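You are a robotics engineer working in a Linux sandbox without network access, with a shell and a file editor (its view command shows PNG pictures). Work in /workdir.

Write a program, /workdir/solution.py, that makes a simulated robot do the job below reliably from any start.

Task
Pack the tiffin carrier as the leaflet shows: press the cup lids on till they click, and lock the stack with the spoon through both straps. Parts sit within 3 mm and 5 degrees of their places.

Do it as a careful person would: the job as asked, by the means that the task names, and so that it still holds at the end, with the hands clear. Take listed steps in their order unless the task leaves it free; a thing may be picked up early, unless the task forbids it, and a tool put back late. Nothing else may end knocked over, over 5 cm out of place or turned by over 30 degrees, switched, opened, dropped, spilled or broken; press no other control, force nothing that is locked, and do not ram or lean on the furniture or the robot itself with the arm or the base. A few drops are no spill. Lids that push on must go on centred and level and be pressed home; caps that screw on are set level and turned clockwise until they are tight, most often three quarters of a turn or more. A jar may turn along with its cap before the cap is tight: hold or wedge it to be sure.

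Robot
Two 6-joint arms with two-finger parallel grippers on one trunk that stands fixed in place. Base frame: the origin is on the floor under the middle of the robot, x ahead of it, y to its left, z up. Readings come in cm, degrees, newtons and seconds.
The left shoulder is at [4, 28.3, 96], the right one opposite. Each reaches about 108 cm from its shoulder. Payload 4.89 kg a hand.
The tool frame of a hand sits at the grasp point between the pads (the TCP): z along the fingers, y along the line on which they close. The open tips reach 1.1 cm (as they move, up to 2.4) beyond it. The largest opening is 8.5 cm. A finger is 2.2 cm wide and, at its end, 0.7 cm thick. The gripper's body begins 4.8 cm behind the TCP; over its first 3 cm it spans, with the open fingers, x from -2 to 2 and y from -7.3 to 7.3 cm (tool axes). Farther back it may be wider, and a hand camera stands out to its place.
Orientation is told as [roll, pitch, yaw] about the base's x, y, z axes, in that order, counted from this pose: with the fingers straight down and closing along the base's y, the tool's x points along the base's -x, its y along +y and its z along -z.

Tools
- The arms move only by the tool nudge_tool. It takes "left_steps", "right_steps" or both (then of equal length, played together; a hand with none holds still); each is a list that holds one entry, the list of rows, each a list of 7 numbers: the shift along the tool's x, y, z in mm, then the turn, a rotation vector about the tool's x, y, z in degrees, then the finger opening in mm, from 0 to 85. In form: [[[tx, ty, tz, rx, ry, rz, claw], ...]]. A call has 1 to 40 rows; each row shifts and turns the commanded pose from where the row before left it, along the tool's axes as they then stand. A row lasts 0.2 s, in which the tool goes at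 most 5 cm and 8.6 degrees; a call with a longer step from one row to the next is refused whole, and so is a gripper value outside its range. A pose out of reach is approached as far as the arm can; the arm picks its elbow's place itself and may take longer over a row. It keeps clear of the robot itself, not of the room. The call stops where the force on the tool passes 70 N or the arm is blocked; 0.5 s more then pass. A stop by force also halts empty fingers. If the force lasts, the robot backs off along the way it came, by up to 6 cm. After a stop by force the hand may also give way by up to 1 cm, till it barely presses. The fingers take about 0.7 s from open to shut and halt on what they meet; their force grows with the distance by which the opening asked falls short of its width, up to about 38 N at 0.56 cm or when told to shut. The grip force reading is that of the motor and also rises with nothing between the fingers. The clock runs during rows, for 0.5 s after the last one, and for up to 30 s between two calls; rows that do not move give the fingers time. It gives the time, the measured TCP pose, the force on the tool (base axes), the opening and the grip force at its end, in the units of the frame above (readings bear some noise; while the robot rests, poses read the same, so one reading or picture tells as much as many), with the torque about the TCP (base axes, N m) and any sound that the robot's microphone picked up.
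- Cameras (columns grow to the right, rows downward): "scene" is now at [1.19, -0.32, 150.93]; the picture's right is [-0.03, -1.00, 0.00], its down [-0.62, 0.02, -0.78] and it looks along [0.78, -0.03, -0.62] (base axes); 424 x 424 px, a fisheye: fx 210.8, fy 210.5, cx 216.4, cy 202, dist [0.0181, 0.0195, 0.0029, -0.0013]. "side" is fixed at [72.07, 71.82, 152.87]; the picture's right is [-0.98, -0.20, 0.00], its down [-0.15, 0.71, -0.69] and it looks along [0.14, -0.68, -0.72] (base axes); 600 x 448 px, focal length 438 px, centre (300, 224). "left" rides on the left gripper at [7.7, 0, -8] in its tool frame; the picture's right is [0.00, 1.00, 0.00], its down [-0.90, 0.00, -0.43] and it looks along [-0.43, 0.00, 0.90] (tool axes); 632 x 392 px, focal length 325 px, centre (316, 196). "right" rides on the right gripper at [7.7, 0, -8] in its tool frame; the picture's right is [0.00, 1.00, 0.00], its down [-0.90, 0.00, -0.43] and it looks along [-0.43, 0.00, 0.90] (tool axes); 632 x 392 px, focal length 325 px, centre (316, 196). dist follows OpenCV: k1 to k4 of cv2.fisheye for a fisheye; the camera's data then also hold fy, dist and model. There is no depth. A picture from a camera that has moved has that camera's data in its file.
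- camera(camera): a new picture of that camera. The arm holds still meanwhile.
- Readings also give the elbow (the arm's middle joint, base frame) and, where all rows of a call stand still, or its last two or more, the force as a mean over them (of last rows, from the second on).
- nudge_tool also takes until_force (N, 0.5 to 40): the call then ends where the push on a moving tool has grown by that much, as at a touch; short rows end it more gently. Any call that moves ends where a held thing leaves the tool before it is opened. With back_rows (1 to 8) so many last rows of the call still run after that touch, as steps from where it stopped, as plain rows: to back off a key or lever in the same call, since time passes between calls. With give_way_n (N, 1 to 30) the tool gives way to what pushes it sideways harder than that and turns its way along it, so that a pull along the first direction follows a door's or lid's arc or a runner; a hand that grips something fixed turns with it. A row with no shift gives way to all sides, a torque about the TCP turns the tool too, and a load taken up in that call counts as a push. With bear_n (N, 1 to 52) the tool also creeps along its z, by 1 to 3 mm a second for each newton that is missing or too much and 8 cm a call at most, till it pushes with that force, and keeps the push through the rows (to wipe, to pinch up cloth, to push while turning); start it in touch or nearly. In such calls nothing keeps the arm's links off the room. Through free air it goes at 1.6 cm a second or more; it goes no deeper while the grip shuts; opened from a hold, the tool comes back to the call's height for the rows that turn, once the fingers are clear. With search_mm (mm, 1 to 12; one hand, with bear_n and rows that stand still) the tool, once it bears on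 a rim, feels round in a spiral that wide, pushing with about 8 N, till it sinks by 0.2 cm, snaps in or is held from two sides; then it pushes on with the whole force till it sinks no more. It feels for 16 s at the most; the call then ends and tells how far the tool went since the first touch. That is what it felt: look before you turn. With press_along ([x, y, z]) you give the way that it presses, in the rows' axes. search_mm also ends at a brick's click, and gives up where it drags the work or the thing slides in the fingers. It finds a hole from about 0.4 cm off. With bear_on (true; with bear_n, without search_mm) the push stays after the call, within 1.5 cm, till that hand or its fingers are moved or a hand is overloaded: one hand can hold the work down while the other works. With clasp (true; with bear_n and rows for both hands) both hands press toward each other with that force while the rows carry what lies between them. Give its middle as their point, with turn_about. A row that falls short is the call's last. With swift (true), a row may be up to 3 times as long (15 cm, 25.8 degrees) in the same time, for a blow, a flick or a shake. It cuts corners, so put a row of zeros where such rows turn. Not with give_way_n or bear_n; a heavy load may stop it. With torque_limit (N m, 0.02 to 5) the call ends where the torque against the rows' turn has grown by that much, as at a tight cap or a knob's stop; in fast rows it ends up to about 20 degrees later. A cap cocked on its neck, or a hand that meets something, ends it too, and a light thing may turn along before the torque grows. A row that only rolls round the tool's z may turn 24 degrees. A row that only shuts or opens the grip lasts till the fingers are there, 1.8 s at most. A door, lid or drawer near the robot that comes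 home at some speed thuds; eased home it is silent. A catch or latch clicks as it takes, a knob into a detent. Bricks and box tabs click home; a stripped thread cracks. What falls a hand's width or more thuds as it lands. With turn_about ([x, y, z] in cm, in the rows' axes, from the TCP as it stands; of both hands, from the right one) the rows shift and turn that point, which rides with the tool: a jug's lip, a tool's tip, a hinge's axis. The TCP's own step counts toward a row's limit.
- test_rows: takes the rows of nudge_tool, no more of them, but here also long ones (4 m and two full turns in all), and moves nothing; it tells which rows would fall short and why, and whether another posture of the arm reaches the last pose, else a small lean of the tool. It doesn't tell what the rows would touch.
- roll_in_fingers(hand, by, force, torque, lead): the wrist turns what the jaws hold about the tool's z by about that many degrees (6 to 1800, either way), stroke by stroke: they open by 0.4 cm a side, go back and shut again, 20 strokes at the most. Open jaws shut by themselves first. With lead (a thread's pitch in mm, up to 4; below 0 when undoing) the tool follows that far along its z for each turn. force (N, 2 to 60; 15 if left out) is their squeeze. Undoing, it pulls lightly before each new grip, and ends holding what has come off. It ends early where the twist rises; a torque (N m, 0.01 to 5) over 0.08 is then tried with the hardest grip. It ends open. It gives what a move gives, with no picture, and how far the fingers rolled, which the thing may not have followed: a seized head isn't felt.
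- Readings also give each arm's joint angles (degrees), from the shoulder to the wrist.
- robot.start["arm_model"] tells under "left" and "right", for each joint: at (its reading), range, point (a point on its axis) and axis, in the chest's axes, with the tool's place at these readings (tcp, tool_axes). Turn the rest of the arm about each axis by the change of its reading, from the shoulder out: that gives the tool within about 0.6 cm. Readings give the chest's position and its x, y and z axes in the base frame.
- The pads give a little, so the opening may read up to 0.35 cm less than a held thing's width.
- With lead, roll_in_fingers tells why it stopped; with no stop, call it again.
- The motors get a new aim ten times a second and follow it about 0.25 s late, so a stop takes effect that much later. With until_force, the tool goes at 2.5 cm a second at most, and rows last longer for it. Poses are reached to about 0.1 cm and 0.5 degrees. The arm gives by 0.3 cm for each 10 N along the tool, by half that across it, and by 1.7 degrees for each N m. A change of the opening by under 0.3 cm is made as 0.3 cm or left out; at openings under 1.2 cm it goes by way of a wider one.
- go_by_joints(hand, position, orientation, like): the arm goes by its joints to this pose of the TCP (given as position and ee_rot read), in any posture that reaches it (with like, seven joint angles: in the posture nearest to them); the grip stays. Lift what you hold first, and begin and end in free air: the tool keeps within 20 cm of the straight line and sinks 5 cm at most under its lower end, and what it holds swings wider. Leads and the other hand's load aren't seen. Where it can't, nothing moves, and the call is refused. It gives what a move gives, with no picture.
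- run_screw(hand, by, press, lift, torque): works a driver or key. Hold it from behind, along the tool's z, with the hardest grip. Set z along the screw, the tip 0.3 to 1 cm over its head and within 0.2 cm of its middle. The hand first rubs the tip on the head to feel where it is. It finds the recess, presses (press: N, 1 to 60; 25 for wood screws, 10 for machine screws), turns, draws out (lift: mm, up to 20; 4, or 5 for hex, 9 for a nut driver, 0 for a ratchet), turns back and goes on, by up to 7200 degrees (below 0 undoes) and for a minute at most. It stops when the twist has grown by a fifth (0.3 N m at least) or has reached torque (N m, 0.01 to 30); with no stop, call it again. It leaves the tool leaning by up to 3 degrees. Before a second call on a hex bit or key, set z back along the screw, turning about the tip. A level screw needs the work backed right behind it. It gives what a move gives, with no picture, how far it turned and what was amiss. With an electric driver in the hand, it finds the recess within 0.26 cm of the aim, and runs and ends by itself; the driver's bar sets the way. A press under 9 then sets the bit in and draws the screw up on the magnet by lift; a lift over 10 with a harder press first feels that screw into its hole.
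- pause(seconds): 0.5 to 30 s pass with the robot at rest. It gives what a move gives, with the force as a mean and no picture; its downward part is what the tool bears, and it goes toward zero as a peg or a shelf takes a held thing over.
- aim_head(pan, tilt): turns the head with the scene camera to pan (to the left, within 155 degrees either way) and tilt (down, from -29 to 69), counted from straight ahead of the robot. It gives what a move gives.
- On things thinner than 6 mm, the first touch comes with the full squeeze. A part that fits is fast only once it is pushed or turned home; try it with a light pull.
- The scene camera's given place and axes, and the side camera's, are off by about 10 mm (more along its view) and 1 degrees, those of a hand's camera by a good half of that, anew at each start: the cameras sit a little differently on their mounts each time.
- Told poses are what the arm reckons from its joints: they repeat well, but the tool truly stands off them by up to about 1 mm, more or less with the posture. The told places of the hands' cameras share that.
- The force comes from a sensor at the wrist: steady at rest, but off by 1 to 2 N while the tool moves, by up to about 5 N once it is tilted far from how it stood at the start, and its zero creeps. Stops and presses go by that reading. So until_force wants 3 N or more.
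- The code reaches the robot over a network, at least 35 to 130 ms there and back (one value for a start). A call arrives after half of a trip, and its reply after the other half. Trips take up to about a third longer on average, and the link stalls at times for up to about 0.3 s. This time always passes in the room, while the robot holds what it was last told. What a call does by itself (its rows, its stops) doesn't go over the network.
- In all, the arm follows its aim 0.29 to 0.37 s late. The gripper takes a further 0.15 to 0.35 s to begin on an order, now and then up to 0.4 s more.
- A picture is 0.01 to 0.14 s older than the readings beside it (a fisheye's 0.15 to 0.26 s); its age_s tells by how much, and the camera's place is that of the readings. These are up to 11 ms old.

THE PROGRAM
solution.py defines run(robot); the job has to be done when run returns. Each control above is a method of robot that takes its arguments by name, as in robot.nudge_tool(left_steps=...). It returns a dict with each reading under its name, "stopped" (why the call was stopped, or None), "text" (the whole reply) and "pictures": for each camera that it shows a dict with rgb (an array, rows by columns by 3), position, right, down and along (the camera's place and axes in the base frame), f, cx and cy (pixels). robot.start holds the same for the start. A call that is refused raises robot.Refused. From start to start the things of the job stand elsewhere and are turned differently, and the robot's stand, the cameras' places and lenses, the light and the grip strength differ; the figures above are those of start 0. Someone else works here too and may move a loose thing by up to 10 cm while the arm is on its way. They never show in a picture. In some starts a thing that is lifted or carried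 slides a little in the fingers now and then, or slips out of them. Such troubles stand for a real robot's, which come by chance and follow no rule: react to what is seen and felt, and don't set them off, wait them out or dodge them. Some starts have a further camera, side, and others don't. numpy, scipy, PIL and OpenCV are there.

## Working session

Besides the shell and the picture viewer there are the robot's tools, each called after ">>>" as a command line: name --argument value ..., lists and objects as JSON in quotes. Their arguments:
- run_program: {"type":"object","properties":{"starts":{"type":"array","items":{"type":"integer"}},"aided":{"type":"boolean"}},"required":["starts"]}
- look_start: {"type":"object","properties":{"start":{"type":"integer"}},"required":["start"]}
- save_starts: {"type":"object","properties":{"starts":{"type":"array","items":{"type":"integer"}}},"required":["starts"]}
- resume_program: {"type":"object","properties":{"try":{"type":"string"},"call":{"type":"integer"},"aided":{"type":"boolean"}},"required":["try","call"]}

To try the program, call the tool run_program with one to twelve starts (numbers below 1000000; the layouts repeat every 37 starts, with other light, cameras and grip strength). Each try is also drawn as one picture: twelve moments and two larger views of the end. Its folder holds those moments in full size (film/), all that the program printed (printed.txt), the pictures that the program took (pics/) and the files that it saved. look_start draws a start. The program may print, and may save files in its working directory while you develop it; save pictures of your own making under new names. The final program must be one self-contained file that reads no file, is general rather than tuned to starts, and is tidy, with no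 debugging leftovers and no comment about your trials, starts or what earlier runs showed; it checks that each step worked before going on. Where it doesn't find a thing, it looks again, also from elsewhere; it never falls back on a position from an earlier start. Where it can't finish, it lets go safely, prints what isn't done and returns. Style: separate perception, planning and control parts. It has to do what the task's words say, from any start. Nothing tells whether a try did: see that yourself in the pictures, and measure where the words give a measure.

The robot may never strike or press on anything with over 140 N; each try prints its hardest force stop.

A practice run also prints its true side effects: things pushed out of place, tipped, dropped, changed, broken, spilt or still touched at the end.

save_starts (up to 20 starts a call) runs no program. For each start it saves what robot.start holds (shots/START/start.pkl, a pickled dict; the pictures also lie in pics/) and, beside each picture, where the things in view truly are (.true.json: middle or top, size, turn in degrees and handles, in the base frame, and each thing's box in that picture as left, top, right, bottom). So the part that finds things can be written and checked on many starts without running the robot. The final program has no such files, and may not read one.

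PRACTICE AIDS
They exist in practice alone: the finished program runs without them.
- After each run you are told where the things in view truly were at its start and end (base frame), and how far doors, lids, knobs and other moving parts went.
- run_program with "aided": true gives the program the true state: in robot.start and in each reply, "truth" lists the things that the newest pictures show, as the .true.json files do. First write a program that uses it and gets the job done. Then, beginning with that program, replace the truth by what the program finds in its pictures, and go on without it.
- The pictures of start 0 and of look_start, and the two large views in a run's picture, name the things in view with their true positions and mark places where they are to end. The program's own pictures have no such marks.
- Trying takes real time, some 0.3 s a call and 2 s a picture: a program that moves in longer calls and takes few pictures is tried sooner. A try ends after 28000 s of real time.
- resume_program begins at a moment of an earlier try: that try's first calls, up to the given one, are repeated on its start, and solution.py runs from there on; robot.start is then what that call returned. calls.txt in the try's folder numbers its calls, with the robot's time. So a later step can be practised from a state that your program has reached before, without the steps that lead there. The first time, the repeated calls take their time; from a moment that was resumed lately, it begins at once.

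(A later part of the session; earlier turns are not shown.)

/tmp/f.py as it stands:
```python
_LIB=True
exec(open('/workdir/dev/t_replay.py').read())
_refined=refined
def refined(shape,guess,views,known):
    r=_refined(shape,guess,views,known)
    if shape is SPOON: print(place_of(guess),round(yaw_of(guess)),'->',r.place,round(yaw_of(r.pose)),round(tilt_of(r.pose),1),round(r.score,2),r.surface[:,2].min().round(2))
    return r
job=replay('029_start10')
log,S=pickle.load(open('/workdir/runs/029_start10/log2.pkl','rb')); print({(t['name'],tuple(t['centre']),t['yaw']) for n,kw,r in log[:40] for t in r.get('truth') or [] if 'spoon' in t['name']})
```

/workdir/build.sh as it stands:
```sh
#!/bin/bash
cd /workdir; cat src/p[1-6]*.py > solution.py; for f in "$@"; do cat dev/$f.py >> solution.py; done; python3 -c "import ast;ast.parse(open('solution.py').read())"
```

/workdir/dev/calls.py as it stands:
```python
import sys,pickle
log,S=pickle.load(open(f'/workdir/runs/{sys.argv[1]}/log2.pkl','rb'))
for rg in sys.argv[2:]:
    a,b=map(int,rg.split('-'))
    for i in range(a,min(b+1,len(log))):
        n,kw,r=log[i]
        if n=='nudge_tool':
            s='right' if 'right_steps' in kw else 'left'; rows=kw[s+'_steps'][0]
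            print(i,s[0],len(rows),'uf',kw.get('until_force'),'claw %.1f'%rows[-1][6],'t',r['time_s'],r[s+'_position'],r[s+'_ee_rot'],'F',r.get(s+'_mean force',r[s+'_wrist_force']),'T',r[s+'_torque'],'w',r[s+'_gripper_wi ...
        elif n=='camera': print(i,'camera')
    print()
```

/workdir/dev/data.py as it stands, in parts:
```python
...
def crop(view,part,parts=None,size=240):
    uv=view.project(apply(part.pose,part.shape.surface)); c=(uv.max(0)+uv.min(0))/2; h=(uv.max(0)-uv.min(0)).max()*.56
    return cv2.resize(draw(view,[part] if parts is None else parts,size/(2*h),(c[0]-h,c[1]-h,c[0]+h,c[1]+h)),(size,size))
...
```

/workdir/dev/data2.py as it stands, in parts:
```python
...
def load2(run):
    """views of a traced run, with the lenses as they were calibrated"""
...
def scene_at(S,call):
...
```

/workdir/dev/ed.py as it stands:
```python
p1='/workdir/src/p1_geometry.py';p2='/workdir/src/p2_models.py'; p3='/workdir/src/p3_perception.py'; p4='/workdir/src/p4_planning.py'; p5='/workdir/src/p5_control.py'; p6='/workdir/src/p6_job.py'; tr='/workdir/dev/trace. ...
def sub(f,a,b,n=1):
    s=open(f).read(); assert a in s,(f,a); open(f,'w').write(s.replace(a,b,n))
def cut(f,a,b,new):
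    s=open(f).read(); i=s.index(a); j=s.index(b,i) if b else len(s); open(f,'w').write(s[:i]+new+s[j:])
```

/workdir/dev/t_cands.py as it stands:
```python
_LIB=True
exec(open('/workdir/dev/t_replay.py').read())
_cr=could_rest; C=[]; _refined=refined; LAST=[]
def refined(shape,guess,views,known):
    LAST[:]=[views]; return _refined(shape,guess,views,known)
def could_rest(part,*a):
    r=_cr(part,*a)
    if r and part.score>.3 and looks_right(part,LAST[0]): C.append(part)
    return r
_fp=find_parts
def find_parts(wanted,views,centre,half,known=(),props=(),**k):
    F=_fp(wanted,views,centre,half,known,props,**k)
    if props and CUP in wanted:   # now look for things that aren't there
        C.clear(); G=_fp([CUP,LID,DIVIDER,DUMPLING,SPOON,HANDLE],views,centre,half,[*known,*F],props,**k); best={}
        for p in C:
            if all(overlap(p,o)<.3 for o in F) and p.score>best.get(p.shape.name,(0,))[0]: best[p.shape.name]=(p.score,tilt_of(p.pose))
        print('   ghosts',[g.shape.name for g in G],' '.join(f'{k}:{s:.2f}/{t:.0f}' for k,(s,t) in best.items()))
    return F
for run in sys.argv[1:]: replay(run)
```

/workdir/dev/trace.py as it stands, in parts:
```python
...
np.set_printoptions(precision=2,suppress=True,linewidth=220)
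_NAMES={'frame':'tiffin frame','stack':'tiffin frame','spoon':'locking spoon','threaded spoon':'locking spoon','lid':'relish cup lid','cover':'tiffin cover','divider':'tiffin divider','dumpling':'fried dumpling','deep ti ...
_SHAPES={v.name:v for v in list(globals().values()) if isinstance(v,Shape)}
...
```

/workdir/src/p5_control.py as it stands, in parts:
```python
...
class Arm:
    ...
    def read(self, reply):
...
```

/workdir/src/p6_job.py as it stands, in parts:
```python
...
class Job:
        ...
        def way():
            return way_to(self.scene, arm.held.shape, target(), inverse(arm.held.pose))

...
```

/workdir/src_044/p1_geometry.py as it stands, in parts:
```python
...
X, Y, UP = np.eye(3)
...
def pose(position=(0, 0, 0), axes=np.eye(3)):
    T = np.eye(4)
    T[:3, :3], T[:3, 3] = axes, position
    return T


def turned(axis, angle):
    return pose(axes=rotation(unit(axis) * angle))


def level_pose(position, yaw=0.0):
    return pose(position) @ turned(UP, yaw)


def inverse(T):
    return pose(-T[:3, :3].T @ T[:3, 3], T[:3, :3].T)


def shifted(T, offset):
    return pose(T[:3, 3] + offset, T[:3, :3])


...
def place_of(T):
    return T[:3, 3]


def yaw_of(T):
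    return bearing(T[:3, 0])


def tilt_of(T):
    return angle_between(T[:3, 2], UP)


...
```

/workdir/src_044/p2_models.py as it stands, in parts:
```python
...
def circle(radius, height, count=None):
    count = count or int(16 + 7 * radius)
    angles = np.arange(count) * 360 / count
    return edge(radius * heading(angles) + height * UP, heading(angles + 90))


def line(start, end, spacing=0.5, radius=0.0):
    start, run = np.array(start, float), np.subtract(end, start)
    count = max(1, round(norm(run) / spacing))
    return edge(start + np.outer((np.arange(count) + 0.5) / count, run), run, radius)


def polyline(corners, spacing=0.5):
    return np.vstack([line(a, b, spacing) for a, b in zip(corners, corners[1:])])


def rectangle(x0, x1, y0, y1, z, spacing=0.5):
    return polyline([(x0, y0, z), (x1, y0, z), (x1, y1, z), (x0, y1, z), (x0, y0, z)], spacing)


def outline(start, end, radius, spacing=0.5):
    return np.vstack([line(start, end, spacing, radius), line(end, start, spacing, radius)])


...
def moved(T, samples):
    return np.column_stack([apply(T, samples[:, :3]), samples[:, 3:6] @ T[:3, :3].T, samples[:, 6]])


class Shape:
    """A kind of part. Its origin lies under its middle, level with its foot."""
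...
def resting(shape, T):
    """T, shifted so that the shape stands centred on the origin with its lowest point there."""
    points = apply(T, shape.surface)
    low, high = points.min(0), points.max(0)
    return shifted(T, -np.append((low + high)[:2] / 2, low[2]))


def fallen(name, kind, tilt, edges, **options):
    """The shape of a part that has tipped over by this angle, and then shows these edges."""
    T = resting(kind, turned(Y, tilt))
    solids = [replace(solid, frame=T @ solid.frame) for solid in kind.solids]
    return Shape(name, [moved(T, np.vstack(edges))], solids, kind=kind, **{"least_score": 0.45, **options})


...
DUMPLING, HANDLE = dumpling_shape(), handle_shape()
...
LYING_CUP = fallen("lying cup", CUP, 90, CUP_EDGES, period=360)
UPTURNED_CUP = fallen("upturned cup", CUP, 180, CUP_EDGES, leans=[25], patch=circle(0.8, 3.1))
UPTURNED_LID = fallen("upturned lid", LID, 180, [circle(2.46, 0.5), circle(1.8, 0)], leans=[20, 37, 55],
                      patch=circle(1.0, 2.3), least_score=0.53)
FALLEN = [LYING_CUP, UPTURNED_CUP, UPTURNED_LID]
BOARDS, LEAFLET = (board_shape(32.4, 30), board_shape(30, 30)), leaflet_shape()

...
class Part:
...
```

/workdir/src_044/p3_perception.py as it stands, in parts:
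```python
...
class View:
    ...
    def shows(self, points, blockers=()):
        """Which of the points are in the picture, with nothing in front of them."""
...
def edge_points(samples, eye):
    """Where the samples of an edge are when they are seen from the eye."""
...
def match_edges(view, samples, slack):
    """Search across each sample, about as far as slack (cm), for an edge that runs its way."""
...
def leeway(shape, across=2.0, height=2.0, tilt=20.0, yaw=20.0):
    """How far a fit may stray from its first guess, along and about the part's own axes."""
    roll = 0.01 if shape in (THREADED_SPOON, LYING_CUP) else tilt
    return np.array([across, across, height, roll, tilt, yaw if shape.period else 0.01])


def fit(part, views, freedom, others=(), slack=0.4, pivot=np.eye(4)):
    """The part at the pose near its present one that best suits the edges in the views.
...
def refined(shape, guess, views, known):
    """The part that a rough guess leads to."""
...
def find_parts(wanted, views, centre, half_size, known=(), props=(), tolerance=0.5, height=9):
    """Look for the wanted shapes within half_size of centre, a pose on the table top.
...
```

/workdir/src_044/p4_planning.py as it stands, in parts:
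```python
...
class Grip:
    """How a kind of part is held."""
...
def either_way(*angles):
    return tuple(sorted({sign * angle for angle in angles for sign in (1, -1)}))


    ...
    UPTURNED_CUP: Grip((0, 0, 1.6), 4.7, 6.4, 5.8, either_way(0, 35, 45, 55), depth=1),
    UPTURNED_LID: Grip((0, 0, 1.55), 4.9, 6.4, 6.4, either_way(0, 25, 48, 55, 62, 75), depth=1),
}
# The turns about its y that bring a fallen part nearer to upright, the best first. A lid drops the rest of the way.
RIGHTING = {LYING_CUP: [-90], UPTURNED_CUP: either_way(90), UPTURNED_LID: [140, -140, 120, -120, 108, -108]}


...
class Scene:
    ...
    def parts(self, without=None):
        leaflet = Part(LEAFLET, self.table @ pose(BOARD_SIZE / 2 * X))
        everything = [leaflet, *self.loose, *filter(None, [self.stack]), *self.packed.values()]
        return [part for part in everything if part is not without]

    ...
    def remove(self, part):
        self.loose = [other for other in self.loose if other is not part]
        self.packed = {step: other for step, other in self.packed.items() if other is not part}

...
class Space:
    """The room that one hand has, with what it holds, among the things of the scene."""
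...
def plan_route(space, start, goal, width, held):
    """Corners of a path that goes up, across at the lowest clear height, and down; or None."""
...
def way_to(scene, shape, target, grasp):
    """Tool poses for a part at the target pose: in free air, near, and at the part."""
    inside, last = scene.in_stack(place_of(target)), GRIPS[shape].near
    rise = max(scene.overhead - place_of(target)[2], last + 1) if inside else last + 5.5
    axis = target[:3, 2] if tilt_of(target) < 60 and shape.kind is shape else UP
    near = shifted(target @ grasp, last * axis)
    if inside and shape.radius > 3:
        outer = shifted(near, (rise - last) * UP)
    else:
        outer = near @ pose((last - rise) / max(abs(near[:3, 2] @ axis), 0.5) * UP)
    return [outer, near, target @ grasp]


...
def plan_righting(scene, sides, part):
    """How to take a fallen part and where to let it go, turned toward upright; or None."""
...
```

```bash
cd /workdir; cat > /tmp/e.py <<'E'
exec(open('/workdir/dev/ed.py').read())
sub(p2,'''def fallen(name, kind, tilt, edges, **options):
    """The shape of a part that has tipped over by this angle, and then shows these edges."""
    T = resting(kind, turned(Y, tilt))
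    solids = [replace(solid, frame=T @ solid.frame) for solid in kind.solids]
    return Shape(name, [moved(T, np.vstack(edges))], solids, kind=kind, **{"least_score": 0.45, **options})
''','''def fallen(name, kind, tilt, edges, yaw=0, least_score=0.45, **options):
    """The shape of a part that has tipped over about y by this angle, and then shows these edges."""
    T = resting(kind, turned(Y, tilt) @ turned(UP, yaw))
    solids = [replace(solid, frame=T @ solid.frame) for solid in kind.solids]
    return Shape(name, [moved(T, np.vstack(edges))], solids, kind=kind, least_score=least_score, **options)
''')
sub(p2,'''FALLEN = [LYING_CUP, UPTURNED_CUP, UPTURNED_LID]
''','''LYING_HANDLE = fallen("lying handle", HANDLE, 94, yaw=90, period=360, least_score=0.5, edges=[
    *(rectangle(-7.4, 7.4, -1.7, 1.7, z) for z in (0, 0.3)), outline((-3, 0, 4.7), (3, 0, 4.7), 0.8, 0.25),
    *(moved(pose([x, 0, 4.7]) @ turned(Y, 90), circle(0.8, 0)) for x in (-3, 3))])
FALLEN = [LYING_CUP, UPTURNED_CUP, UPTURNED_LID, LYING_HANDLE]
''')
sub(p4,'''    UPTURNED_LID: Grip((0, 0, 1.55), 4.9, 6.4, 6.4, either_way(0, 25, 48, 55, 62, 75), depth=1),
''','''    UPTURNED_LID: Grip((0, 0, 1.55), 4.9, 6.4, 6.4, either_way(0, 25, 48, 55, 62, 75), depth=1),
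    LYING_HANDLE: Grip((2.0, 0, 1.4), 1.6, 2.8, 3.4, (0,), either_way(0, 12, 24), (90, 270), (0,), depth=0.5),
''')
sub(p4,'''RIGHTING = {LYING_CUP: [-90], UPTURNED_CUP: either_way(90), UPTURNED_LID: [140, -140, 120, -120, 108, -108]}
''','''RIGHTING = {LYING_CUP: [-90], UPTURNED_CUP: either_way(90), UPTURNED_LID: [140, -140, 120, -120, 108, -108],
            LYING_HANDLE: [-92, -80, -68]}
''')
sub(p4,"The turns about its y that bring a fallen part nearer to upright, the best first. A lid drops the rest of the way.","The turns about its y that bring a fallen part nearer to upright, the best first. It drops the rest of the way.")
sub(p4,'''    near = shifted(target @ grasp, last * axis)
''','''    if shape is LYING_HANDLE:  # one finger reaches through it
        axis = -(target @ grasp)[:3, 2]
    near = shifted(target @ grasp, last * axis)
''')
sub(tr,"'upturned lid':'relish cup lid'","'upturned lid':'relish cup lid','lying handle':'tiffin handle'")
E
python3 /tmp/e.py; cat > dev/t_fall3.py <<'E'
exec(open('/workdir/dev/data2.py').read())
print([ (s.frame[:3,3]) for s in LYING_HANDLE.solids],LYING_HANDLE.height)
ims=[]
for run,ii,p in (('044_start11',range(647,656,2),[72.5,-25.6,74]),('044_start22',range(738,747,2),[91.3,-31.9,74]),('044_start11',range(627,636,2),[87.5,-26.5,74])):
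    log,S,idx,view=load2('/workdir/runs/'+run); V=[view(i) for i in ii]; sc=scene_at(S,ii[0])
    sc.remove([q for q in sc.loose if q.shape is HANDLE][0])
    t=time.time(); F=find_parts([HANDLE],V,level_pose(p,yaw_of(sc.table)),22,sc.parts(),sc.boards); print([(f.shape.name,round(f.score,2),f.place,round(yaw_of(f.pose)),round(tilt_of(f.pose),1)) for f in F],round(time.time()-t,1))
    if not F: continue
    ims.append(np.hstack([crop(v,F[0],None,300) for v in V]))
    sc.loose+=F; t=time.time(); r=plan_righting(sc,['left','right'],F[0]); print(round(time.time()-t,1))
    if r:
        tr_,T=r; A,B=F[0].pose@tr_.grasp,T@tr_.grasp; print(tr_.side,round(tr_.merit,2),'take',place_of(A),A[:3,2],A[:3,0],'put',place_of(B),B[:3,2],B[:3,0],'tilt',tilt_of(T))
        sp=Space(sc,tr_.side,without=F[0]); H=Part(F[0].shape,inverse(tr_.grasp))
        R=plan_route(sp,way_to(sc,F[0].shape,F[0].pose,tr_.grasp)[1],way_to(sc,F[0].shape,T,tr_.grasp)[1],1.6,H); print([place_of(c) for c in R])
cv2.imwrite('/workdir/pics/m1.png',np.vstack(ims[:2]))
E
OMP_NUM_THREADS=1 python3 dev/t_fall3.py
```

```text
[array([-2.68,  0.  ,  1.72]), array([2.  , 0.  , 1.39])] 3.4126447130297333
[('lying handle', np.float64(0.57), array([ 71.56, -23.01,  75.64]), -8, np.float64(0.7))] 1.1
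2.0
right 0.34 take [ 74.36 -23.43  78.78] [-0.41  0.06 -0.91] [-0.15 -0.99 -0.  ] put [ 73.12 -29.1   81.08] [-0.34  0.86 -0.37] [ 0.93  0.37 -0.  ] tilt 91.99999999990399
[array([ 75.81, -23.66,  84.89]), array([ 74.32, -32.12,  84.89]), array([ 74.32, -32.12,  82.39])]
[] 1.2
[('lying handle', np.float64(0.56), array([ 71.56, -23.01,  75.63]), -8, np.float64(1.7))] 1.2
1.9
right 0.52 take [ 74.23 -23.36  78.88] [-0.38  0.05 -0.93] [-0.14 -0.99  0.01] put [ 73.13 -29.1   81.08] [-0.35  0.86 -0.37] [ 0.93  0.38 -0.  ] tilt 91.99999999990399
[array([ 72.65, -24.29,  84.89]), array([ 71.38, -32.54,  84.89]), array([ 74.35, -32.11,  82.39])]
```

View /workdir/pics/m1.png

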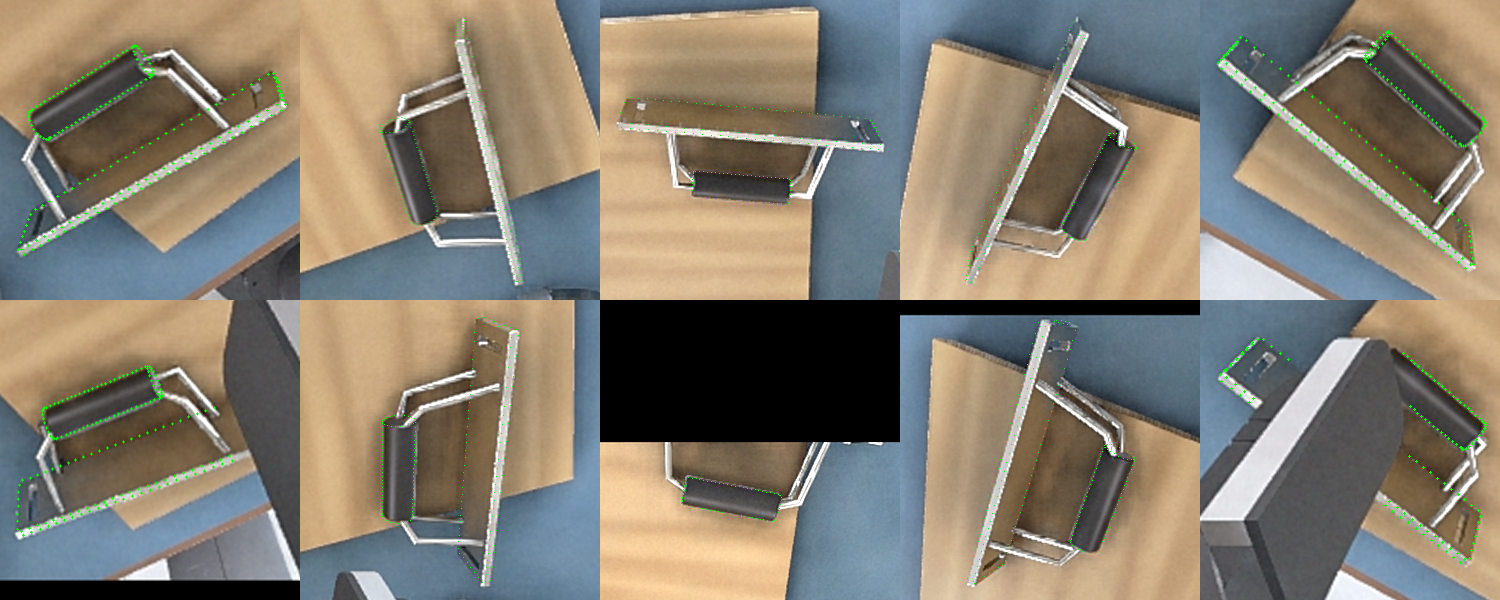

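```bash
cd /workdir; cat > /tmp/h.py <<'E'
exec(open('/workdir/dev/data2.py').read())
log,S,idx,view=load2('/workdir/runs/044_start11'); V=[view(i) for i in range(647,656,2)]
H=refined(LYING_HANDLE,level_pose([71.56,-23.01,75.6],-8),V,[]); T=H.pose@LYING_HANDLE.solids[0].frame
def legs(x0,y0,x1,y1,z1,r,x2,z2):
    return np.vstack([outline(np.multiply(a,(sx,sy,1)),np.multiply(b,(sx,sy,1)),r) for sx in (-1,1) for sy in (-1,1) for a,b in (((x0,y0,.5),(x1,y1,z1)),((x1,y1,z1),(x2,0,z2)))])
def score(p):
    E=moved(T,legs(*p)); return np.mean([match_edges(v,E[v.shows(E[:,:3],[H])],.06).quality.mean() for v in V])
rng=np.random.default_rng(0); best=np.array([4.1,1.2,4.1,1.2,4.2,.17,3,4.7]); bs=score(best)
for k in range(1500):
    p=best+rng.normal(size=8)*[.2,.2,.2,.2,.2,.02,.15,.1]*(rng.random(8)<.35)*(1 if k<900 else .3); s=score(p)
    if s>bs: best,bs=p,s
print(best,bs)
log,S,idx,view=load2('/workdir/runs/044_start22'); V=[view(i) for i in range(738,747,2)]
for yaw in (0,180): r=refined(LYING_HANDLE,level_pose([85.5,-31.8,75.6],yaw),V,[]); print(r.score,r.place,tilt_of(r.pose))
E
OMP_NUM_THREADS=1 python3 /tmp/h.py
```

```text
[4.55 1.32 4.07 1.16 3.98 0.12 2.97 4.57] 0.6174944241084444
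0.21238229092261937 [ 85.61 -30.93  75.55] 3.299244485791203
0.3889548056332064 [ 85.63 -31.88  75.34] 1.0891831433452748
```

```bash
cd /workdir; cat > /tmp/h.py <<'E'
exec(open('/workdir/dev/data2.py').read())
def legs(r,x0=4.55,y0=1.32,x1=4.07,y1=1.16,z1=3.98,x2=2.97,z2=4.57,second=True):
    return np.vstack([outline(np.multiply(a,(sx,sy,1)),np.multiply(b,(sx,sy,1)),r) for sx in (-1,1) for sy in (-1,1) for a,b in (((x0,y0,.5),(x1,y1,z1)),((x1,y1,z1),(x2,0,z2)))[:1+second]])
bar=[outline((-3, 0, 4.7), (3, 0, 4.7), 0.8, 0.25),*(moved(pose([x, 0, 4.7]) @ turned(Y, 90), circle(0.8, 0)) for x in (-3, 3))]
G={'bar':np.vstack(bar[:1]),'ends':np.vstack(bar[1:]),'legs':legs(.14,second=False),'legs.2':legs(.2,second=False)}
for y in (-1.7,1.7):
    for z in (0,.3): G[f'long{y}/{z}']=line((-7.4,y,z),(7.4,y,z))
for z in (0,.3): G[f'short{z}']=np.vstack([line((x,-1.7,z),(x,1.7,z)) for x in (-7.4,7.4)])
for run,ii,T in (('044_start11',range(647,656,2),level_pose([71.56,-23.01,75.6],-8)),('044_start22',range(738,747,2),level_pose([85.5,-31.8,75.6],180))):
    log,S,idx,view=load2('/workdir/runs/'+run); V=[view(i) for i in ii]
    H=fit(Part(LYING_HANDLE,T),V,leeway(LYING_HANDLE,height=.01,tilt=.01)); print(run,H.score,H.place); B=H.pose@LYING_HANDLE.solids[0].frame
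    for k,E in G.items():
        E=moved(B,E); Q=[match_edges(v,E[s],.06) for v in V if (s:=v.shows(edge_points(E,place_of(v.camera)),[H])).sum()>2]; print('  ',k,np.round([q.quality.mean() for q in Q],2),np.round([np.median(q.offsets) for q in Q],1))
cv2.imwrite('/workdir/pics/m1.png',np.hstack([crop(v,H,None,380) for v in V[:4]]))
E
OMP_NUM_THREADS=1 python3 /tmp/h.py
```

```text
044_start11 0.5621855686845203 [ 71.58 -23.01  75.6 ]
   bar [0.66 0.82 0.89 0.82 0.62] [-0.6 -0.2  0.  -0.1  0.1]
   ends [0.31 0.34 0.34 0.35 0.29] [ 0.   0.   0.1 -0.2 -0.2]
   legs [0.84 0.71 0.72 0.51 0.4 ] [ 0.1  0.   0.1 -0.2 -0.7]
   legs.2 [0.78 0.68 0.73 0.42 0.33] [-0.4 -0.4 -0.1 -0.4 -0.2]
   long-1.7/0 [0.57 0.41 0.27] [ 0.4  0.1 -0. ]
   long-1.7/0.3 [0.41 0.45] [0.  0.1]
   long1.7/0 [0.85 0.67 0.87 0.92 0.88] [-0.6 -0.5  0.5  0.1 -0.5]
   long1.7/0.3 [0.58 0.31 0.16 0.22 0.56] [1.  1.5 1.2 1.9 1.1]
   short0 [0.7  0.62 0.72 0.36 0.4 ] [ 0.2  0.   0.  -0.1  0. ]
   short0.3 [0.67 0.38 0.22 0.48] [ 0.   0.2  0.  -0.7]
044_start22 0.3518714170819104 [ 85.6  -31.89  75.6 ]
   bar [0.14 0.24 0.33 0.28 0.33] [-2.  -1.1 -0.7 -1.4 -1.1]
   ends [0.22 0.12 0.15 0.1  0.12] [-0.2  0.   0.   0.   0. ]
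   legs [0.5  0.7  0.52 0.56 0.51] [0.1 0.4 0.4 0.4 0.3]
   legs.2 [0.59 0.78 0.6  0.61 0.55] [-0.  -0.1 -0.  -0.2 -0.1]
   long-1.7/0 [0.11 0.83 0.08] [-0.1 -0.3  0.2]
   long-1.7/0.3 [0.57 0.48] [0.9 0.5]
   long1.7/0 [0.63 0.62 0.69 0.32 0.65] [-0.9 -0.9 -0.8 -1.4 -0.8]
   long1.7/0.3 [0.43 0.34 0.36 0.35 0.34] [1.3 1.4 1.4 1.2 1.4]
   short0 [0.46 0.14 0.3  0.53] [ 0.   0.2 -0.1  0. ]
   short0.3 [0.56 0.38 0.54 0.07 0.44] [ 0.2 -0.8 -0.3  0.  -0.6]
```

View /workdir/pics/m1.png

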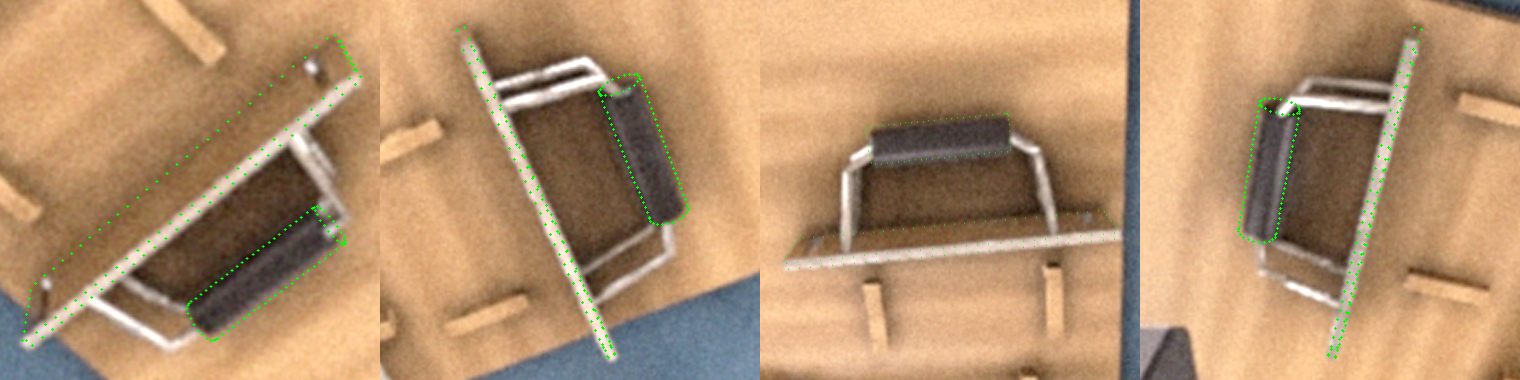

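```bash
cd /workdir; cat > /tmp/e.py <<'E'
exec(open('/workdir/dev/ed.py').read())
sub(p2,'''LYING_HANDLE = fallen("lying handle", HANDLE, 94, yaw=90, period=360, least_score=0.5, edges=[
    *(rectangle(-7.4, 7.4, -1.7, 1.7, z) for z in (0, 0.3)), outline((-3, 0, 4.7), (3, 0, 4.7), 0.8, 0.25),
    *(moved(pose([x, 0, 4.7]) @ turned(Y, 90), circle(0.8, 0)) for x in (-3, 3))])
''','''HANDLE_EDGES = [*(polyline([(-7.4, -1.7, z), (-7.4, 1.7, z), (7.4, 1.7, z), (7.4, -1.7, z)]) for z in (-0.05, 0.42)),
                *(outline((4.55 * x, 1.32 * y, 0.5), (4.07 * x, 1.16 * y, 4.0), 0.18)
                  for x in (-1, 1) for y in (-1, 1)), outline((-3, 0, 4.7), (3, 0, 4.7), 0.75)]
LYING_HANDLE = fallen("lying handle", HANDLE, 94, HANDLE_EDGES, yaw=90, period=360)
''')
E
python3 /tmp/e.py;  OMP_NUM_THREADS=1 python3 dev/t_fall3.py;  OMP_NUM_THREADS=1 python3 dev/t_cands.py 044_start22 044_start11 044_start1 > /tmp/a.txt 2>&1 & OMP_NUM_THREADS=1 python3 dev/t_cands.py 044_start3 044_start7 044_start19 > /tmp/b.txt 2>&1; wait; cat /tmp/a.txt /tmp/b.txt | cut -c1-200; cat dev/resume.sh; grep -n "stock" runs/044_start11/out.txt | tail -2;  grep -n "stock" runs/044_start22/out.txt | tail -2
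```

```text
[array([-2.68,  0.  ,  1.72]), array([2.  , 0.  , 1.39])] 3.4126447130297333
[('lying handle', np.float64(0.75), array([ 71.69, -23.09,  75.76]), -8, np.float64(1.4))] 1.0
1.7
right 0.66 take [ 74.38 -23.48  79.  ] [-0.38  0.05 -0.92] [-0.15 -0.99  0.  ] put [ 73.13 -32.1   81.08] [-0.34  0.86 -0.37] [ 0.93  0.37 -0.  ] tilt 91.99999999990399
[array([ 72.8 , -24.43,  84.89]), array([ 71.33, -35.42,  84.89]), array([ 74.32, -35.12,  82.39])]
[('lying handle', np.float64(0.69), array([ 85.59, -31.9 ,  75.63]), 180, np.float64(0.5))] 1.0
1.5
right 0.44 take [ 82.83 -31.89  78.83] [ 0.4  -0.   -0.92] [ 0.  1. -0.] put [ 78.58 -32.82  81.08] [ 0.46 -0.8  -0.37] [-0.87 -0.5  -0.  ] tilt 91.99999999990399
[array([ 81.43, -31.88,  87.39]), array([ 76.96, -30.01,  87.39]), array([ 76.96, -30.01,  82.39])]
[('lying handle', np.float64(0.75), array([ 71.59, -23.08,  75.74]), -8, np.float64(0.8))] 0.9
1.7
right 0.45 take [ 74.4  -23.46  78.88] [-0.42  0.05 -0.91] [-0.14 -0.99  0.01] put [ 73.13 -29.1   81.08] [-0.34  0.86 -0.37] [ 0.93  0.37 -0.  ] tilt 91.99999999990399
[array([ 71.98, -24.67,  84.89]), array([ 71.36, -32.54,  84.89]), array([ 74.33, -32.11,  82.39])]
   ghosts [] spoon:0.38/4 handle:0.31/3
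044_start22 32s missing [] lid:0.56/0/e13.3 cup:0.56/34/e0.1 divider:0.47/21/e1.3 cover:0.67/15/e0.3
   ghosts [] spoon:0.41/11
044_start11 24s missing [] lid:0.60/0/e8.6 divider:0.57/16/e1.3 flatbread tin:0.67/16/e0.2
   ghosts [] spoon:0.45/17 handle:0.41/6
044_start1 21s missing [] lid:0.60/0/e8.0
   ghosts [] spoon:0.38/17
044_start3 28s missing [] lid:0.64/0/e8.2 flatbread tin:0.63/17/e0.2
   ghosts [] spoon:0.47/20 handle:0.37/1
044_start7 23s missing ['lid'] lid:0.49/37/e20.6
   ghosts [] spoon:0.43/17 handle:0.40/3
044_start19 25s missing [] lid:0.55/0/e17.0
#!/bin/bash
# resume.sh "RUN:CALL RUN:CALL ..." [extra dev files]: build with the states that the runs had at those calls
cd /workdir; r=$1; shift 1; ./build.sh trace "$@"
python3 - $r >> solution.py <<'P'
import sys,pickle
D={}
for a in sys.argv[1:]:
    run,c,*c0=a.split(':'); c=int(c); c0=int(c0[0]) if c0 else c; log,S=pickle.load(open(f'/workdir/runs/{run}/log2.pkl','rb'))
    t=[r['time_s'] for _,_,r in log[:c+1] if 'time_s' in r][-1]
    D[float(t)]=[s[1] for s in S if s[0]==c0][-1]
print('_RESUMES='+repr(D))
P
207:[595]   stock
208:[595]   stock
226:[696]   stock
227:[696]   stock
```

```bash
cd /workdir; head -12 runs/044_start7/out.txt | cut -c1-260; grep -B8 -A6 "no clear way" runs/044_start18/out.txt | cut -c1-200;  grep -B14 -A6 "won't go down" runs/044_start22/out.txt | cut -c1-200; dev/resume.sh "044_start11:614:595 044_start22:715:696"
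```

```text
[38] survey missing ['lid'] [0.49, 0.41] 
    {'left': array([-0.29, -0.15,  0.69, -0.31,  0.01, -0.29]), 'right': array([ 0.1 , -0.02, -0.66, -0.23,  0.12,  0.18])} 
    spoon:0.73/0 handle:0.74/0 cup:0.71/0 cup:0.69/0 lid:0.66/0 cup:0.68/0 divider:0.58/0 dumpling:0.66/0 dumpling:0.65/0 dumpling:0.61/0 lid:0.49/37 cover:0.65/0 flatbread tin:0.66/0 deep tin:0.63/0 deep tin:0.61/0 frame:0.56/0
[38] look over [78.   -3.03 74.  ] ['lid']
[51]    now missing [] lid s0.62 tilt 52.7/53 err [ 0.13 -0.9   0.42]
[51]   stock
[51] PICK frame [79.21 -4.38 74.  ] right slant 0 merit 1.62 t=114 sim=106
[56]    follow 2 True frame s0.72 tilt 0.0/0 err [0.02 0.03 0.05] yaw -0.9 raw s0.73 z 73.93 t 0.1
[62]    held frame s0.60 tilt 0.2/0 err [ 0.06 -0.01  0.02] yaw 0.1 moved [ 0.05  0.08  0.   -0.    0.    0.35]
[65]    lowered -0.05 miss [ 0.01 -0.01 -0.05] F [-0.4  0.1 -2.2] w 0.29
[76]    stack 3 frame s0.71 tilt 0.0/0 err [ 0.1  -0.02 -0.04] yaw -0.1
[76]   stock
[256]    REPLY stopped in row 30 (right hand): the force on the tool changed by as much as was asked; the commanded pose now lies on the row's li snap
[268]    stack 3 stack s0.55 tilt 0.0/0 err [0.07 0.09 0.14] yaw -0.3
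[268]   SEAT green relish s0.62 off [-0.13 -0.07 -0.06] tilt 0.9 yaw 0.0 misfit 0.49 true [-0.1 -0.1  0. ] 0
[268]   SEAT red relish s0.57 off [-0.12 -0.05 -0.06] tilt 1.2 yaw 0.0 misfit 0.42 true [-0.12 -0.05  0.  ] 0
[268]   SEAT yellow relish s0.74 off [-0.08  0.   -0.02] tilt 0.3 yaw 0.0 misfit 0.26 true [-0.18 -0.05  0.  ] 0
[268]   stock
[268] PICK lid [ 74.05 -28.4   75.58] right slant 28 merit 0.29 t=477 sim=643
[273]    follow 2 True lid s0.54 tilt 51.5/50 err [ 0.12 -0.76  0.48] raw s0.54 z 75.58 t 51.5
Setback: there is no clear way.
[281]    held lid s0.59 tilt 0.1/1 err [-0.04  0.02  0.08] moved [ 0.01 -0.   -0.    0.   -0.   -0.28]
[284]    lowered 0.04 miss [-0.03  0.01  0.04] F [-1.6  0.   0.3] w 1.37
[295]    stack 3 stack s0.56 tilt 0.0/0 err [0.07 0.09 0.17] yaw -0.4
[295]   SEAT green relish s0.62 off [-0.12 -0.1  -0.02] tilt 0.5 yaw -0.0 misfit 0.51 true [-0.1 -0.1  0. ] 0
[295]   SEAT red relish s0.58 off [-0.09 -0.05  0.02] tilt 1.3 yaw -0.0 misfit 0.35 true [-0.12 -0.05  0.  ] 0
[295]   SEAT yellow relish s0.75 off [-0.08 -0.    0.03] tilt 0.3 yaw -0.0 misfit 0.27 true [-0.18 -0.05  0.  ] 0
[89]    stack 2 frame s0.68 tilt 0.0/0 err [-0.01 -0.16  0.24] yaw 0.7
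[92]    lowered 0.29 miss [-0.03  0.    0.29] F [-0.1  0.1  0.5] w 0.35
[103]    stack 3 frame s0.51 tilt 0.0/0 err [-0.05 -0.13  0.19] yaw 0.5
[103]   SEAT first deep tin s0.65 off [0.02 0.01 0.2 ] tilt 0.3 yaw -0.0 misfit 0.46 true [-0.1  0.   0. ] 0
[103]   stock
[103]   stock
[103] PICK cup [ 71.27 -49.01  75.6 ] right slant 8 merit 0.05 t=209 sim=235
[110]    follow 2 True cup s0.66 tilt 0.0/0 err [ 0.06  0.01 -0.  ] raw s0.66 z 75.57 t 0.2
[118]    held cup s0.45 tilt 0.4/3 err [-0.04 -0.05 -0.03] moved [-0.01 -0.01 -0.   -0.   -0.    0.05]
[118]    stack 1 stack s0.53 tilt 0.0/0 err [ 0.05 -0.01  0.19] yaw 0.5
[122]    held cup s0.68 tilt 3.8/3 err [ 0.17  0.1  -0.1 ] moved [ 0.07  0.    0.09 -0.3  -3.76  0.08]
[122]    stack 2 stack s0.51 tilt 0.0/0 err [0.05 0.   0.11] yaw 0.5
[124]    lowered 2.84 miss [ 0.06 -0.03  2.84] F [-0.3 -1.2  0.2] w 4.69
[126]    held cup s0.62 tilt 0.1/1 err [ 0.09 -0.02 -0.02] moved [ 0.   -0.    0.    0.   -0.   -0.02]
Setback: the cup won't go down.
[132]    held cup s0.55 tilt 0.2/2 err [ 0.13 -0.09 -0.07] moved [ 0.09 -0.01  0.   -0.   -0.    0.07]
[135]    lowered 0.05 miss [-0.03 -0.03  0.05] F [ 0.4 -1.1  0.7] w 4.69
[146]    stack 3 stack s0.53 tilt 0.0/0 err [ 0.1  -0.08  0.16] yaw -0.5
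[146] look over [84.45 -7.1  82.26] []
[157]    now missing [] cup s0.66 tilt 0.1/0 err [ 0.13 -0.03  0.05]
[157]   stock
```

>>> resume_program --try "044_start11" --call 614 --aided true

```text
start 11: the program ran to its end; ended at 1732 s after 172 calls; force stops 0; side effects: none; picture: runs/045_start11/film.png
truly, at the start (base frame, cm): tiffin frame middle [77.2, -4.2, 83.2], turned 178.0 degrees; deep tiffin tin middle [68.1, 16.8, 78.6], turned -148.0 degrees; tiffin cover middle [68.4, 41.1, 76.6], turned 17.0 degrees; flatbread tin middle [93.8, 42.5, 77.2], turned 160.0 degrees; relish cup middle [66.0, -21.5, 77.1], turned 90.0 degrees; tiffin divider middle [78.4, -48.2, 77.6], turned 44.0 degrees; fried dumpling middle [80.9, -21.0, 77.4], turned 90.0 degrees; relish cup middle [66.1, -45.9, 77.1], turned 132.0 degrees; deep tiffin tin middle [85.1, 12.2, 78.6], turned 166.0 degrees; fried dumpling middle [80.9, -27.8, 77.4], turned 130.0 degrees; tiffin handle middle [87.5, -26.5, 79.1], turned -90.0 degrees; relish cup middle [64.6, -37.8, 77.1], turned 94.0 degrees; fried dumpling middle [89.6, -46.0, 77.4], turned 52.0 degrees; locking spoon middle [93.3, -30.0, 76.7], turned -90.0 degrees; relish cup lid middle [73.7, -21.5, 76.7], turned 90.0 degrees; relish cup lid middle [71.3, -28.9, 76.7], turned 127.0 degrees
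truly, at the end (base frame, cm): tiffin frame middle [70.4, -3.4, 83.2], turned 90.0 degrees; deep tiffin tin middle [70.4, -3.4, 77.4], turned 151.0 degrees; tiffin cover middle [70.4, -3.3, 89.5], turned -27.0 degrees; flatbread tin middle [70.4, -3.4, 87.2], turned 67.0 degrees; relish cup middle [73.4, -3.4, 76.4], turned 88.0 degrees; tiffin divider middle [69.8, -4.6, 82.2], turned 151.0 degrees; fried dumpling middle [72.0, -0.6, 82.2], turned 139.0 degrees; relish cup middle [68.7, -0.7, 76.4], turned 87.0 degrees; deep tiffin tin middle [70.4, -3.4, 82.9], turned 144.0 degrees; fried dumpling middle [72.0, -6.3, 82.2], turned 42.0 degrees; tiffin handle middle [70.4, -3.4, 93.3], turned 90.0 degrees; relish cup middle [68.9, -6.1, 76.4], turned 163.0 degrees; fried dumpling middle [67.1, -3.5, 82.2], turned 123.0 degrees; locking spoon middle [70.4, -5.6, 90.9], turned -90.0 degrees; relish cup lid middle [68.9, -6.1, 78.6], turned 177.0 degrees; relish cup lid middle [73.4, -3.4, 78.6], turned -93.0 degrees
Setback: the handle isn't where it was.
Setback: the handle had fallen over.
The carrier is packed and locked.
```

```bash
cd /workdir; head -40 runs/045_start11/out.txt | cut -c1-200; python3 dev/calls.py 044_start18 273-281 | cut -c1-220
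```

```text
[9]    stack 3 stack s0.54 tilt 0.0/0 err [-0.03 -0.06  0.06] yaw 0.4
[9]   stock
[9] PICK handle [ 87.57 -26.55  76.4 ] right slant 0 merit 1.65 t=10 sim=1390
[14]    follow 1 False handle s0.71 tilt 0.0 at [ 87.57 -26.55  76.4 ] raw s0.13 z 76.37 t 0.2
Setback: the handle isn't where it was.
[21]    stack 3 stack s0.54 tilt 0.0/0 err [ 0.08 -0.04  0.14] yaw 0.0
[21] look over [ 87.42 -26.56  91.53] ['handle']
[32]    now missing [] lying handle s0.76 tilt 0.9/94 err [ 0.01 -0.08  1.39] yaw 89.8
[32] PICK lying handle [ 71.61 -23.08  75.74] right slant 24 merit 0.43 t=31 sim=1428
[37]    follow 2 True lying handle s0.77 tilt 0.0/94 err [-0.02 -0.01  1.25] yaw 89.5 raw s0.77 z 75.62 t 0.2
[45]    held lying handle s0.68 tilt 92.1/3 err [-0.59  1.38  2.71] yaw -98.5 moved [ 0.04 -0.   -0.    0.    0.   -0.18]
[48]    lowered -0.04 miss [ 0.   -0.   -0.04] F [ 2.  -3.5  0.2] w 1.67
Setback: the handle had fallen over.
[52] look over [ 76.19 -36.83  84.48] ['handle']
[63]    now missing [] handle s0.78 tilt 0.4/0 err [ 0.01 -0.1   0.18] yaw -0.5
[63]   stock
[63] PICK handle [ 72.51 -27.5   75.73] right slant 0 merit 1.66 t=65 sim=1490
[68]    follow 2 True handle s0.73 tilt 0.0/0 err [ 0.05 -0.09  0.05] yaw -0.5 raw s0.81 z 75.75 t 0.5
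[75]    held handle s0.62 tilt 0.3/0 err [ 0.05 -0.13  0.03] yaw -0.2 moved [ 0.09 -0.03 -0.    0.    0.   -0.15]
[75]    stack 1 stack s0.50 tilt 0.0/0 err [ 0.08 -0.08  0.06] yaw 0.0
[78]    held handle s0.62 tilt 0.4/1 err [ 0.05 -0.09  0.01] yaw 0.1 moved [ 0.01 -0.01 -0.    0.    0.    0.1 ]
[78]    stack 2 stack s0.52 tilt 0.0/0 err [ 0.08 -0.09  0.04] yaw 0.0
[83]    lowered 0.03 miss [-0.01 -0.03  0.03] F [-0.3 -1.1  0. ] w 1.67
[94]    stack 3 stack s0.58 tilt 0.0/0 err [ 0.09 -0.04  0.26] yaw 0.9
[94]   SEAT handle s0.71 off [ 0.06 -0.05  0.11] tilt 0.2 yaw 0.0 misfit 0.27 true [0.   0.   0.05] 0
[94]   stock
[94]   stock
[94] PICK spoon [ 93.36 -30.02  76.8 ] right slant 22 merit 0.78 t=99 sim=1546
[99]    follow 2 True spoon s0.79 tilt 0.0/0 err [0.01 0.05 0.  ] yaw 0.0 raw s0.82 z 76.89 t 0.1
[106]    held spoon s0.47 tilt 0.1/0 err [ 0.11 -0.01 -0.  ] yaw -0.4 moved [ 0.06 -0.05 -0.    0.   -0.    0.63]
[108]    held spoon s0.63 tilt 0.3/0 err [ 0.05 -0.   -0.05] yaw 0.4 moved [-0.02  0.03 -0.    0.   -0.   -0.81]
[110]    thread hit False short 15.15 [ 0.02 -0.05 -0.01] tip [0.06 0.17] F [ 0.21 -2.16 -0.89]
[111]    thread hit False short 12.67 [ 0.01  0.05 -0.01] tip [0.05 0.01] F [ 0.16 -1.83 -0.83]
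[112]    thread hit False short 10.32 [-0.02 -0.02 -0.01] tip [0.   0.11] F [ 0.18 -1.62 -0.64]
[113]    thread hit False short 7.87 [-0.    0.01 -0.03] tip [0.05 0.23] F [ 0.51 -1.91 -1.03]
[114]    thread hit False short 5.48 [-0.01  0.02  0.03] tip [-0.12  0.15] F [ 0.78 -1.99 -1.08]
[115]    thread hit False short 3.16 [-0.03 -0.06  0.01] tip [-0.    0.13] F [-0.18 -2.07 -1.17]
[116]    thread hit True short 1.59 [-0.01 -0.89  0.  ] tip [0.01 0.12] F [ 0.6 -2.4 -0.9]
[127]    stack 3 stack s0.56 tilt 0.0/0 err [ 0.06 -0.01  0.21] yaw -0.0
[127]   SEAT spoon s0.62 off [1.66 0.04 0.18] tilt 1.1 yaw -0.1 misfit 5.54 true [1.63 0.1  0.12] 1
273 camera
274 r 10 uf 6.0 claw 34.0 t 656.7 [74.94, -26.12, 78.35] [37.1, 9.3, 133.2] F [-0.67, 0.96, 0.82] T [-0.03, -0.04, 0.09] w 3.36 gf 0.0  
275 r 1 uf None claw 0.0 t 658.3 [74.94, -26.11, 78.36] [37.1, 9.3, 133.2] F [-0.5, 1.23, 1.32] T [-0.01, -0.03, 0.07] w 1.37 gf 30.7  
276 r 2 uf None claw 0.0 t 659.4 [74.94, -26.11, 78.36] [37.1, 9.3, 133.2] F [-0.29, 1.4, 1.47] T [-0.07, -0.03, 0.09] w 1.37 gf 30.5  
277 r 10 uf 9.0 claw 0.0 t 662.1 [74.87, -23.39, 80.47] [37.1, 9.3, 132.7] F [-0.3, 0.1, 0.25] T [0.1, -0.02, 0.01] w 1.37 gf 30.8  
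278 r 6 uf None claw 0.0 t 666.2 [74.87, -23.4, 90.12] [37.1, 9.3, 132.7] F [-0.77, 0.95, 1.02] T [0.0, -0.01, 0.05] w 1.37 gf 31.1  
279 r 20 uf None claw 0.0 t 670.9 [70.43, -32.47, 90.07] [0.2, -28.0, -0.3] F [-0.52, 0.03, 0.34] T [-0.11, -0.03, -0.04] w 1.37 gf 30.7  
280 r 5 uf None claw 0.0 t 672.6 [70.35, -32.46, 82.57] [0.2, -28.0, -0.3] F [-0.35, 0.63, 0.84] T [-0.09, 0.06, -0.02] w 1.37 gf 30.3  
281 camera
```

>>> resume_program --try "044_start22" --call 715 --aided true

```text
start 22: the program ran to its end; ended at 2154 s after 232 calls; force stops 0; side effects: none; picture: runs/046_start22/film.png
truly, at the start (base frame, cm): tiffin frame middle [92.9, -6.7, 83.2], turned 105.0 degrees; deep tiffin tin middle [75.6, 5.9, 78.6], turned -108.0 degrees; tiffin cover middle [73.4, 34.4, 76.4], turned 109.0 degrees; flatbread tin middle [94.2, 30.0, 77.4], turned -111.0 degrees; relish cup middle [71.2, -49.0, 77.1], turned -179.0 degrees; tiffin divider middle [82.9, -56.3, 76.5], turned 154.0 degrees; fried dumpling middle [76.6, -16.2, 75.9], turned -6.0 degrees; relish cup middle [70.0, -21.9, 76.4], turned 28.0 degrees; deep tiffin tin middle [90.7, 10.9, 78.6], turned 91.0 degrees; fried dumpling middle [69.9, -31.8, 77.4], turned -174.0 degrees; tiffin handle middle [92.5, -31.5, 79.1], turned -90.0 degrees; relish cup middle [71.0, -42.1, 77.1], turned 90.0 degrees; fried dumpling middle [85.9, -39.6, 77.4], turned 170.0 degrees; locking spoon middle [98.3, -34.9, 76.7], turned -90.0 degrees; relish cup lid middle [97.2, -52.5, 76.7], turned -139.0 degrees; relish cup lid middle [78.0, -30.6, 76.7], turned -60.0 degrees
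truly, at the end (base frame, cm): tiffin frame middle [81.8, -6.8, 83.2], turned 92.0 degrees; deep tiffin tin middle [81.9, -6.9, 77.4], turned 171.0 degrees; tiffin cover middle [81.9, -6.8, 89.5], turned 70.0 degrees; flatbread tin middle [81.9, -6.9, 87.2], turned -119.0 degrees; relish cup middle [84.9, -6.7, 76.4], turned -22.0 degrees; tiffin divider middle [83.2, -6.8, 82.2], turned -88.0 degrees; fried dumpling middle [83.5, -3.8, 82.3], turned 36.0 degrees; relish cup middle [80.2, -4.1, 76.4], turned -88.0 degrees; deep tiffin tin middle [81.9, -6.9, 82.9], turned 92.0 degrees; fried dumpling middle [83.7, -9.8, 82.2], turned 126.0 degrees; tiffin handle middle [81.8, -6.9, 93.3], turned 93.0 degrees; relish cup middle [80.5, -9.4, 76.4], turned 172.0 degrees; fried dumpling middle [78.7, -7.0, 82.2], turned -178.0 degrees; locking spoon middle [82.0, -9.1, 90.9], turned -87.0 degrees; relish cup lid middle [80.5, -9.4, 78.6], turned 85.0 degrees; relish cup lid middle [84.9, -6.7, 78.6], turned -8.0 degrees
Setback: the handle isn't where it was.
Setback: the handle had fallen over.
Setback: the handle slipped out of the fingers.
Setback: the handle had fallen over.
The carrier is packed and locked.
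```

```bash
cd /workdir; ./build.sh trace
```

```text
(no output)
```

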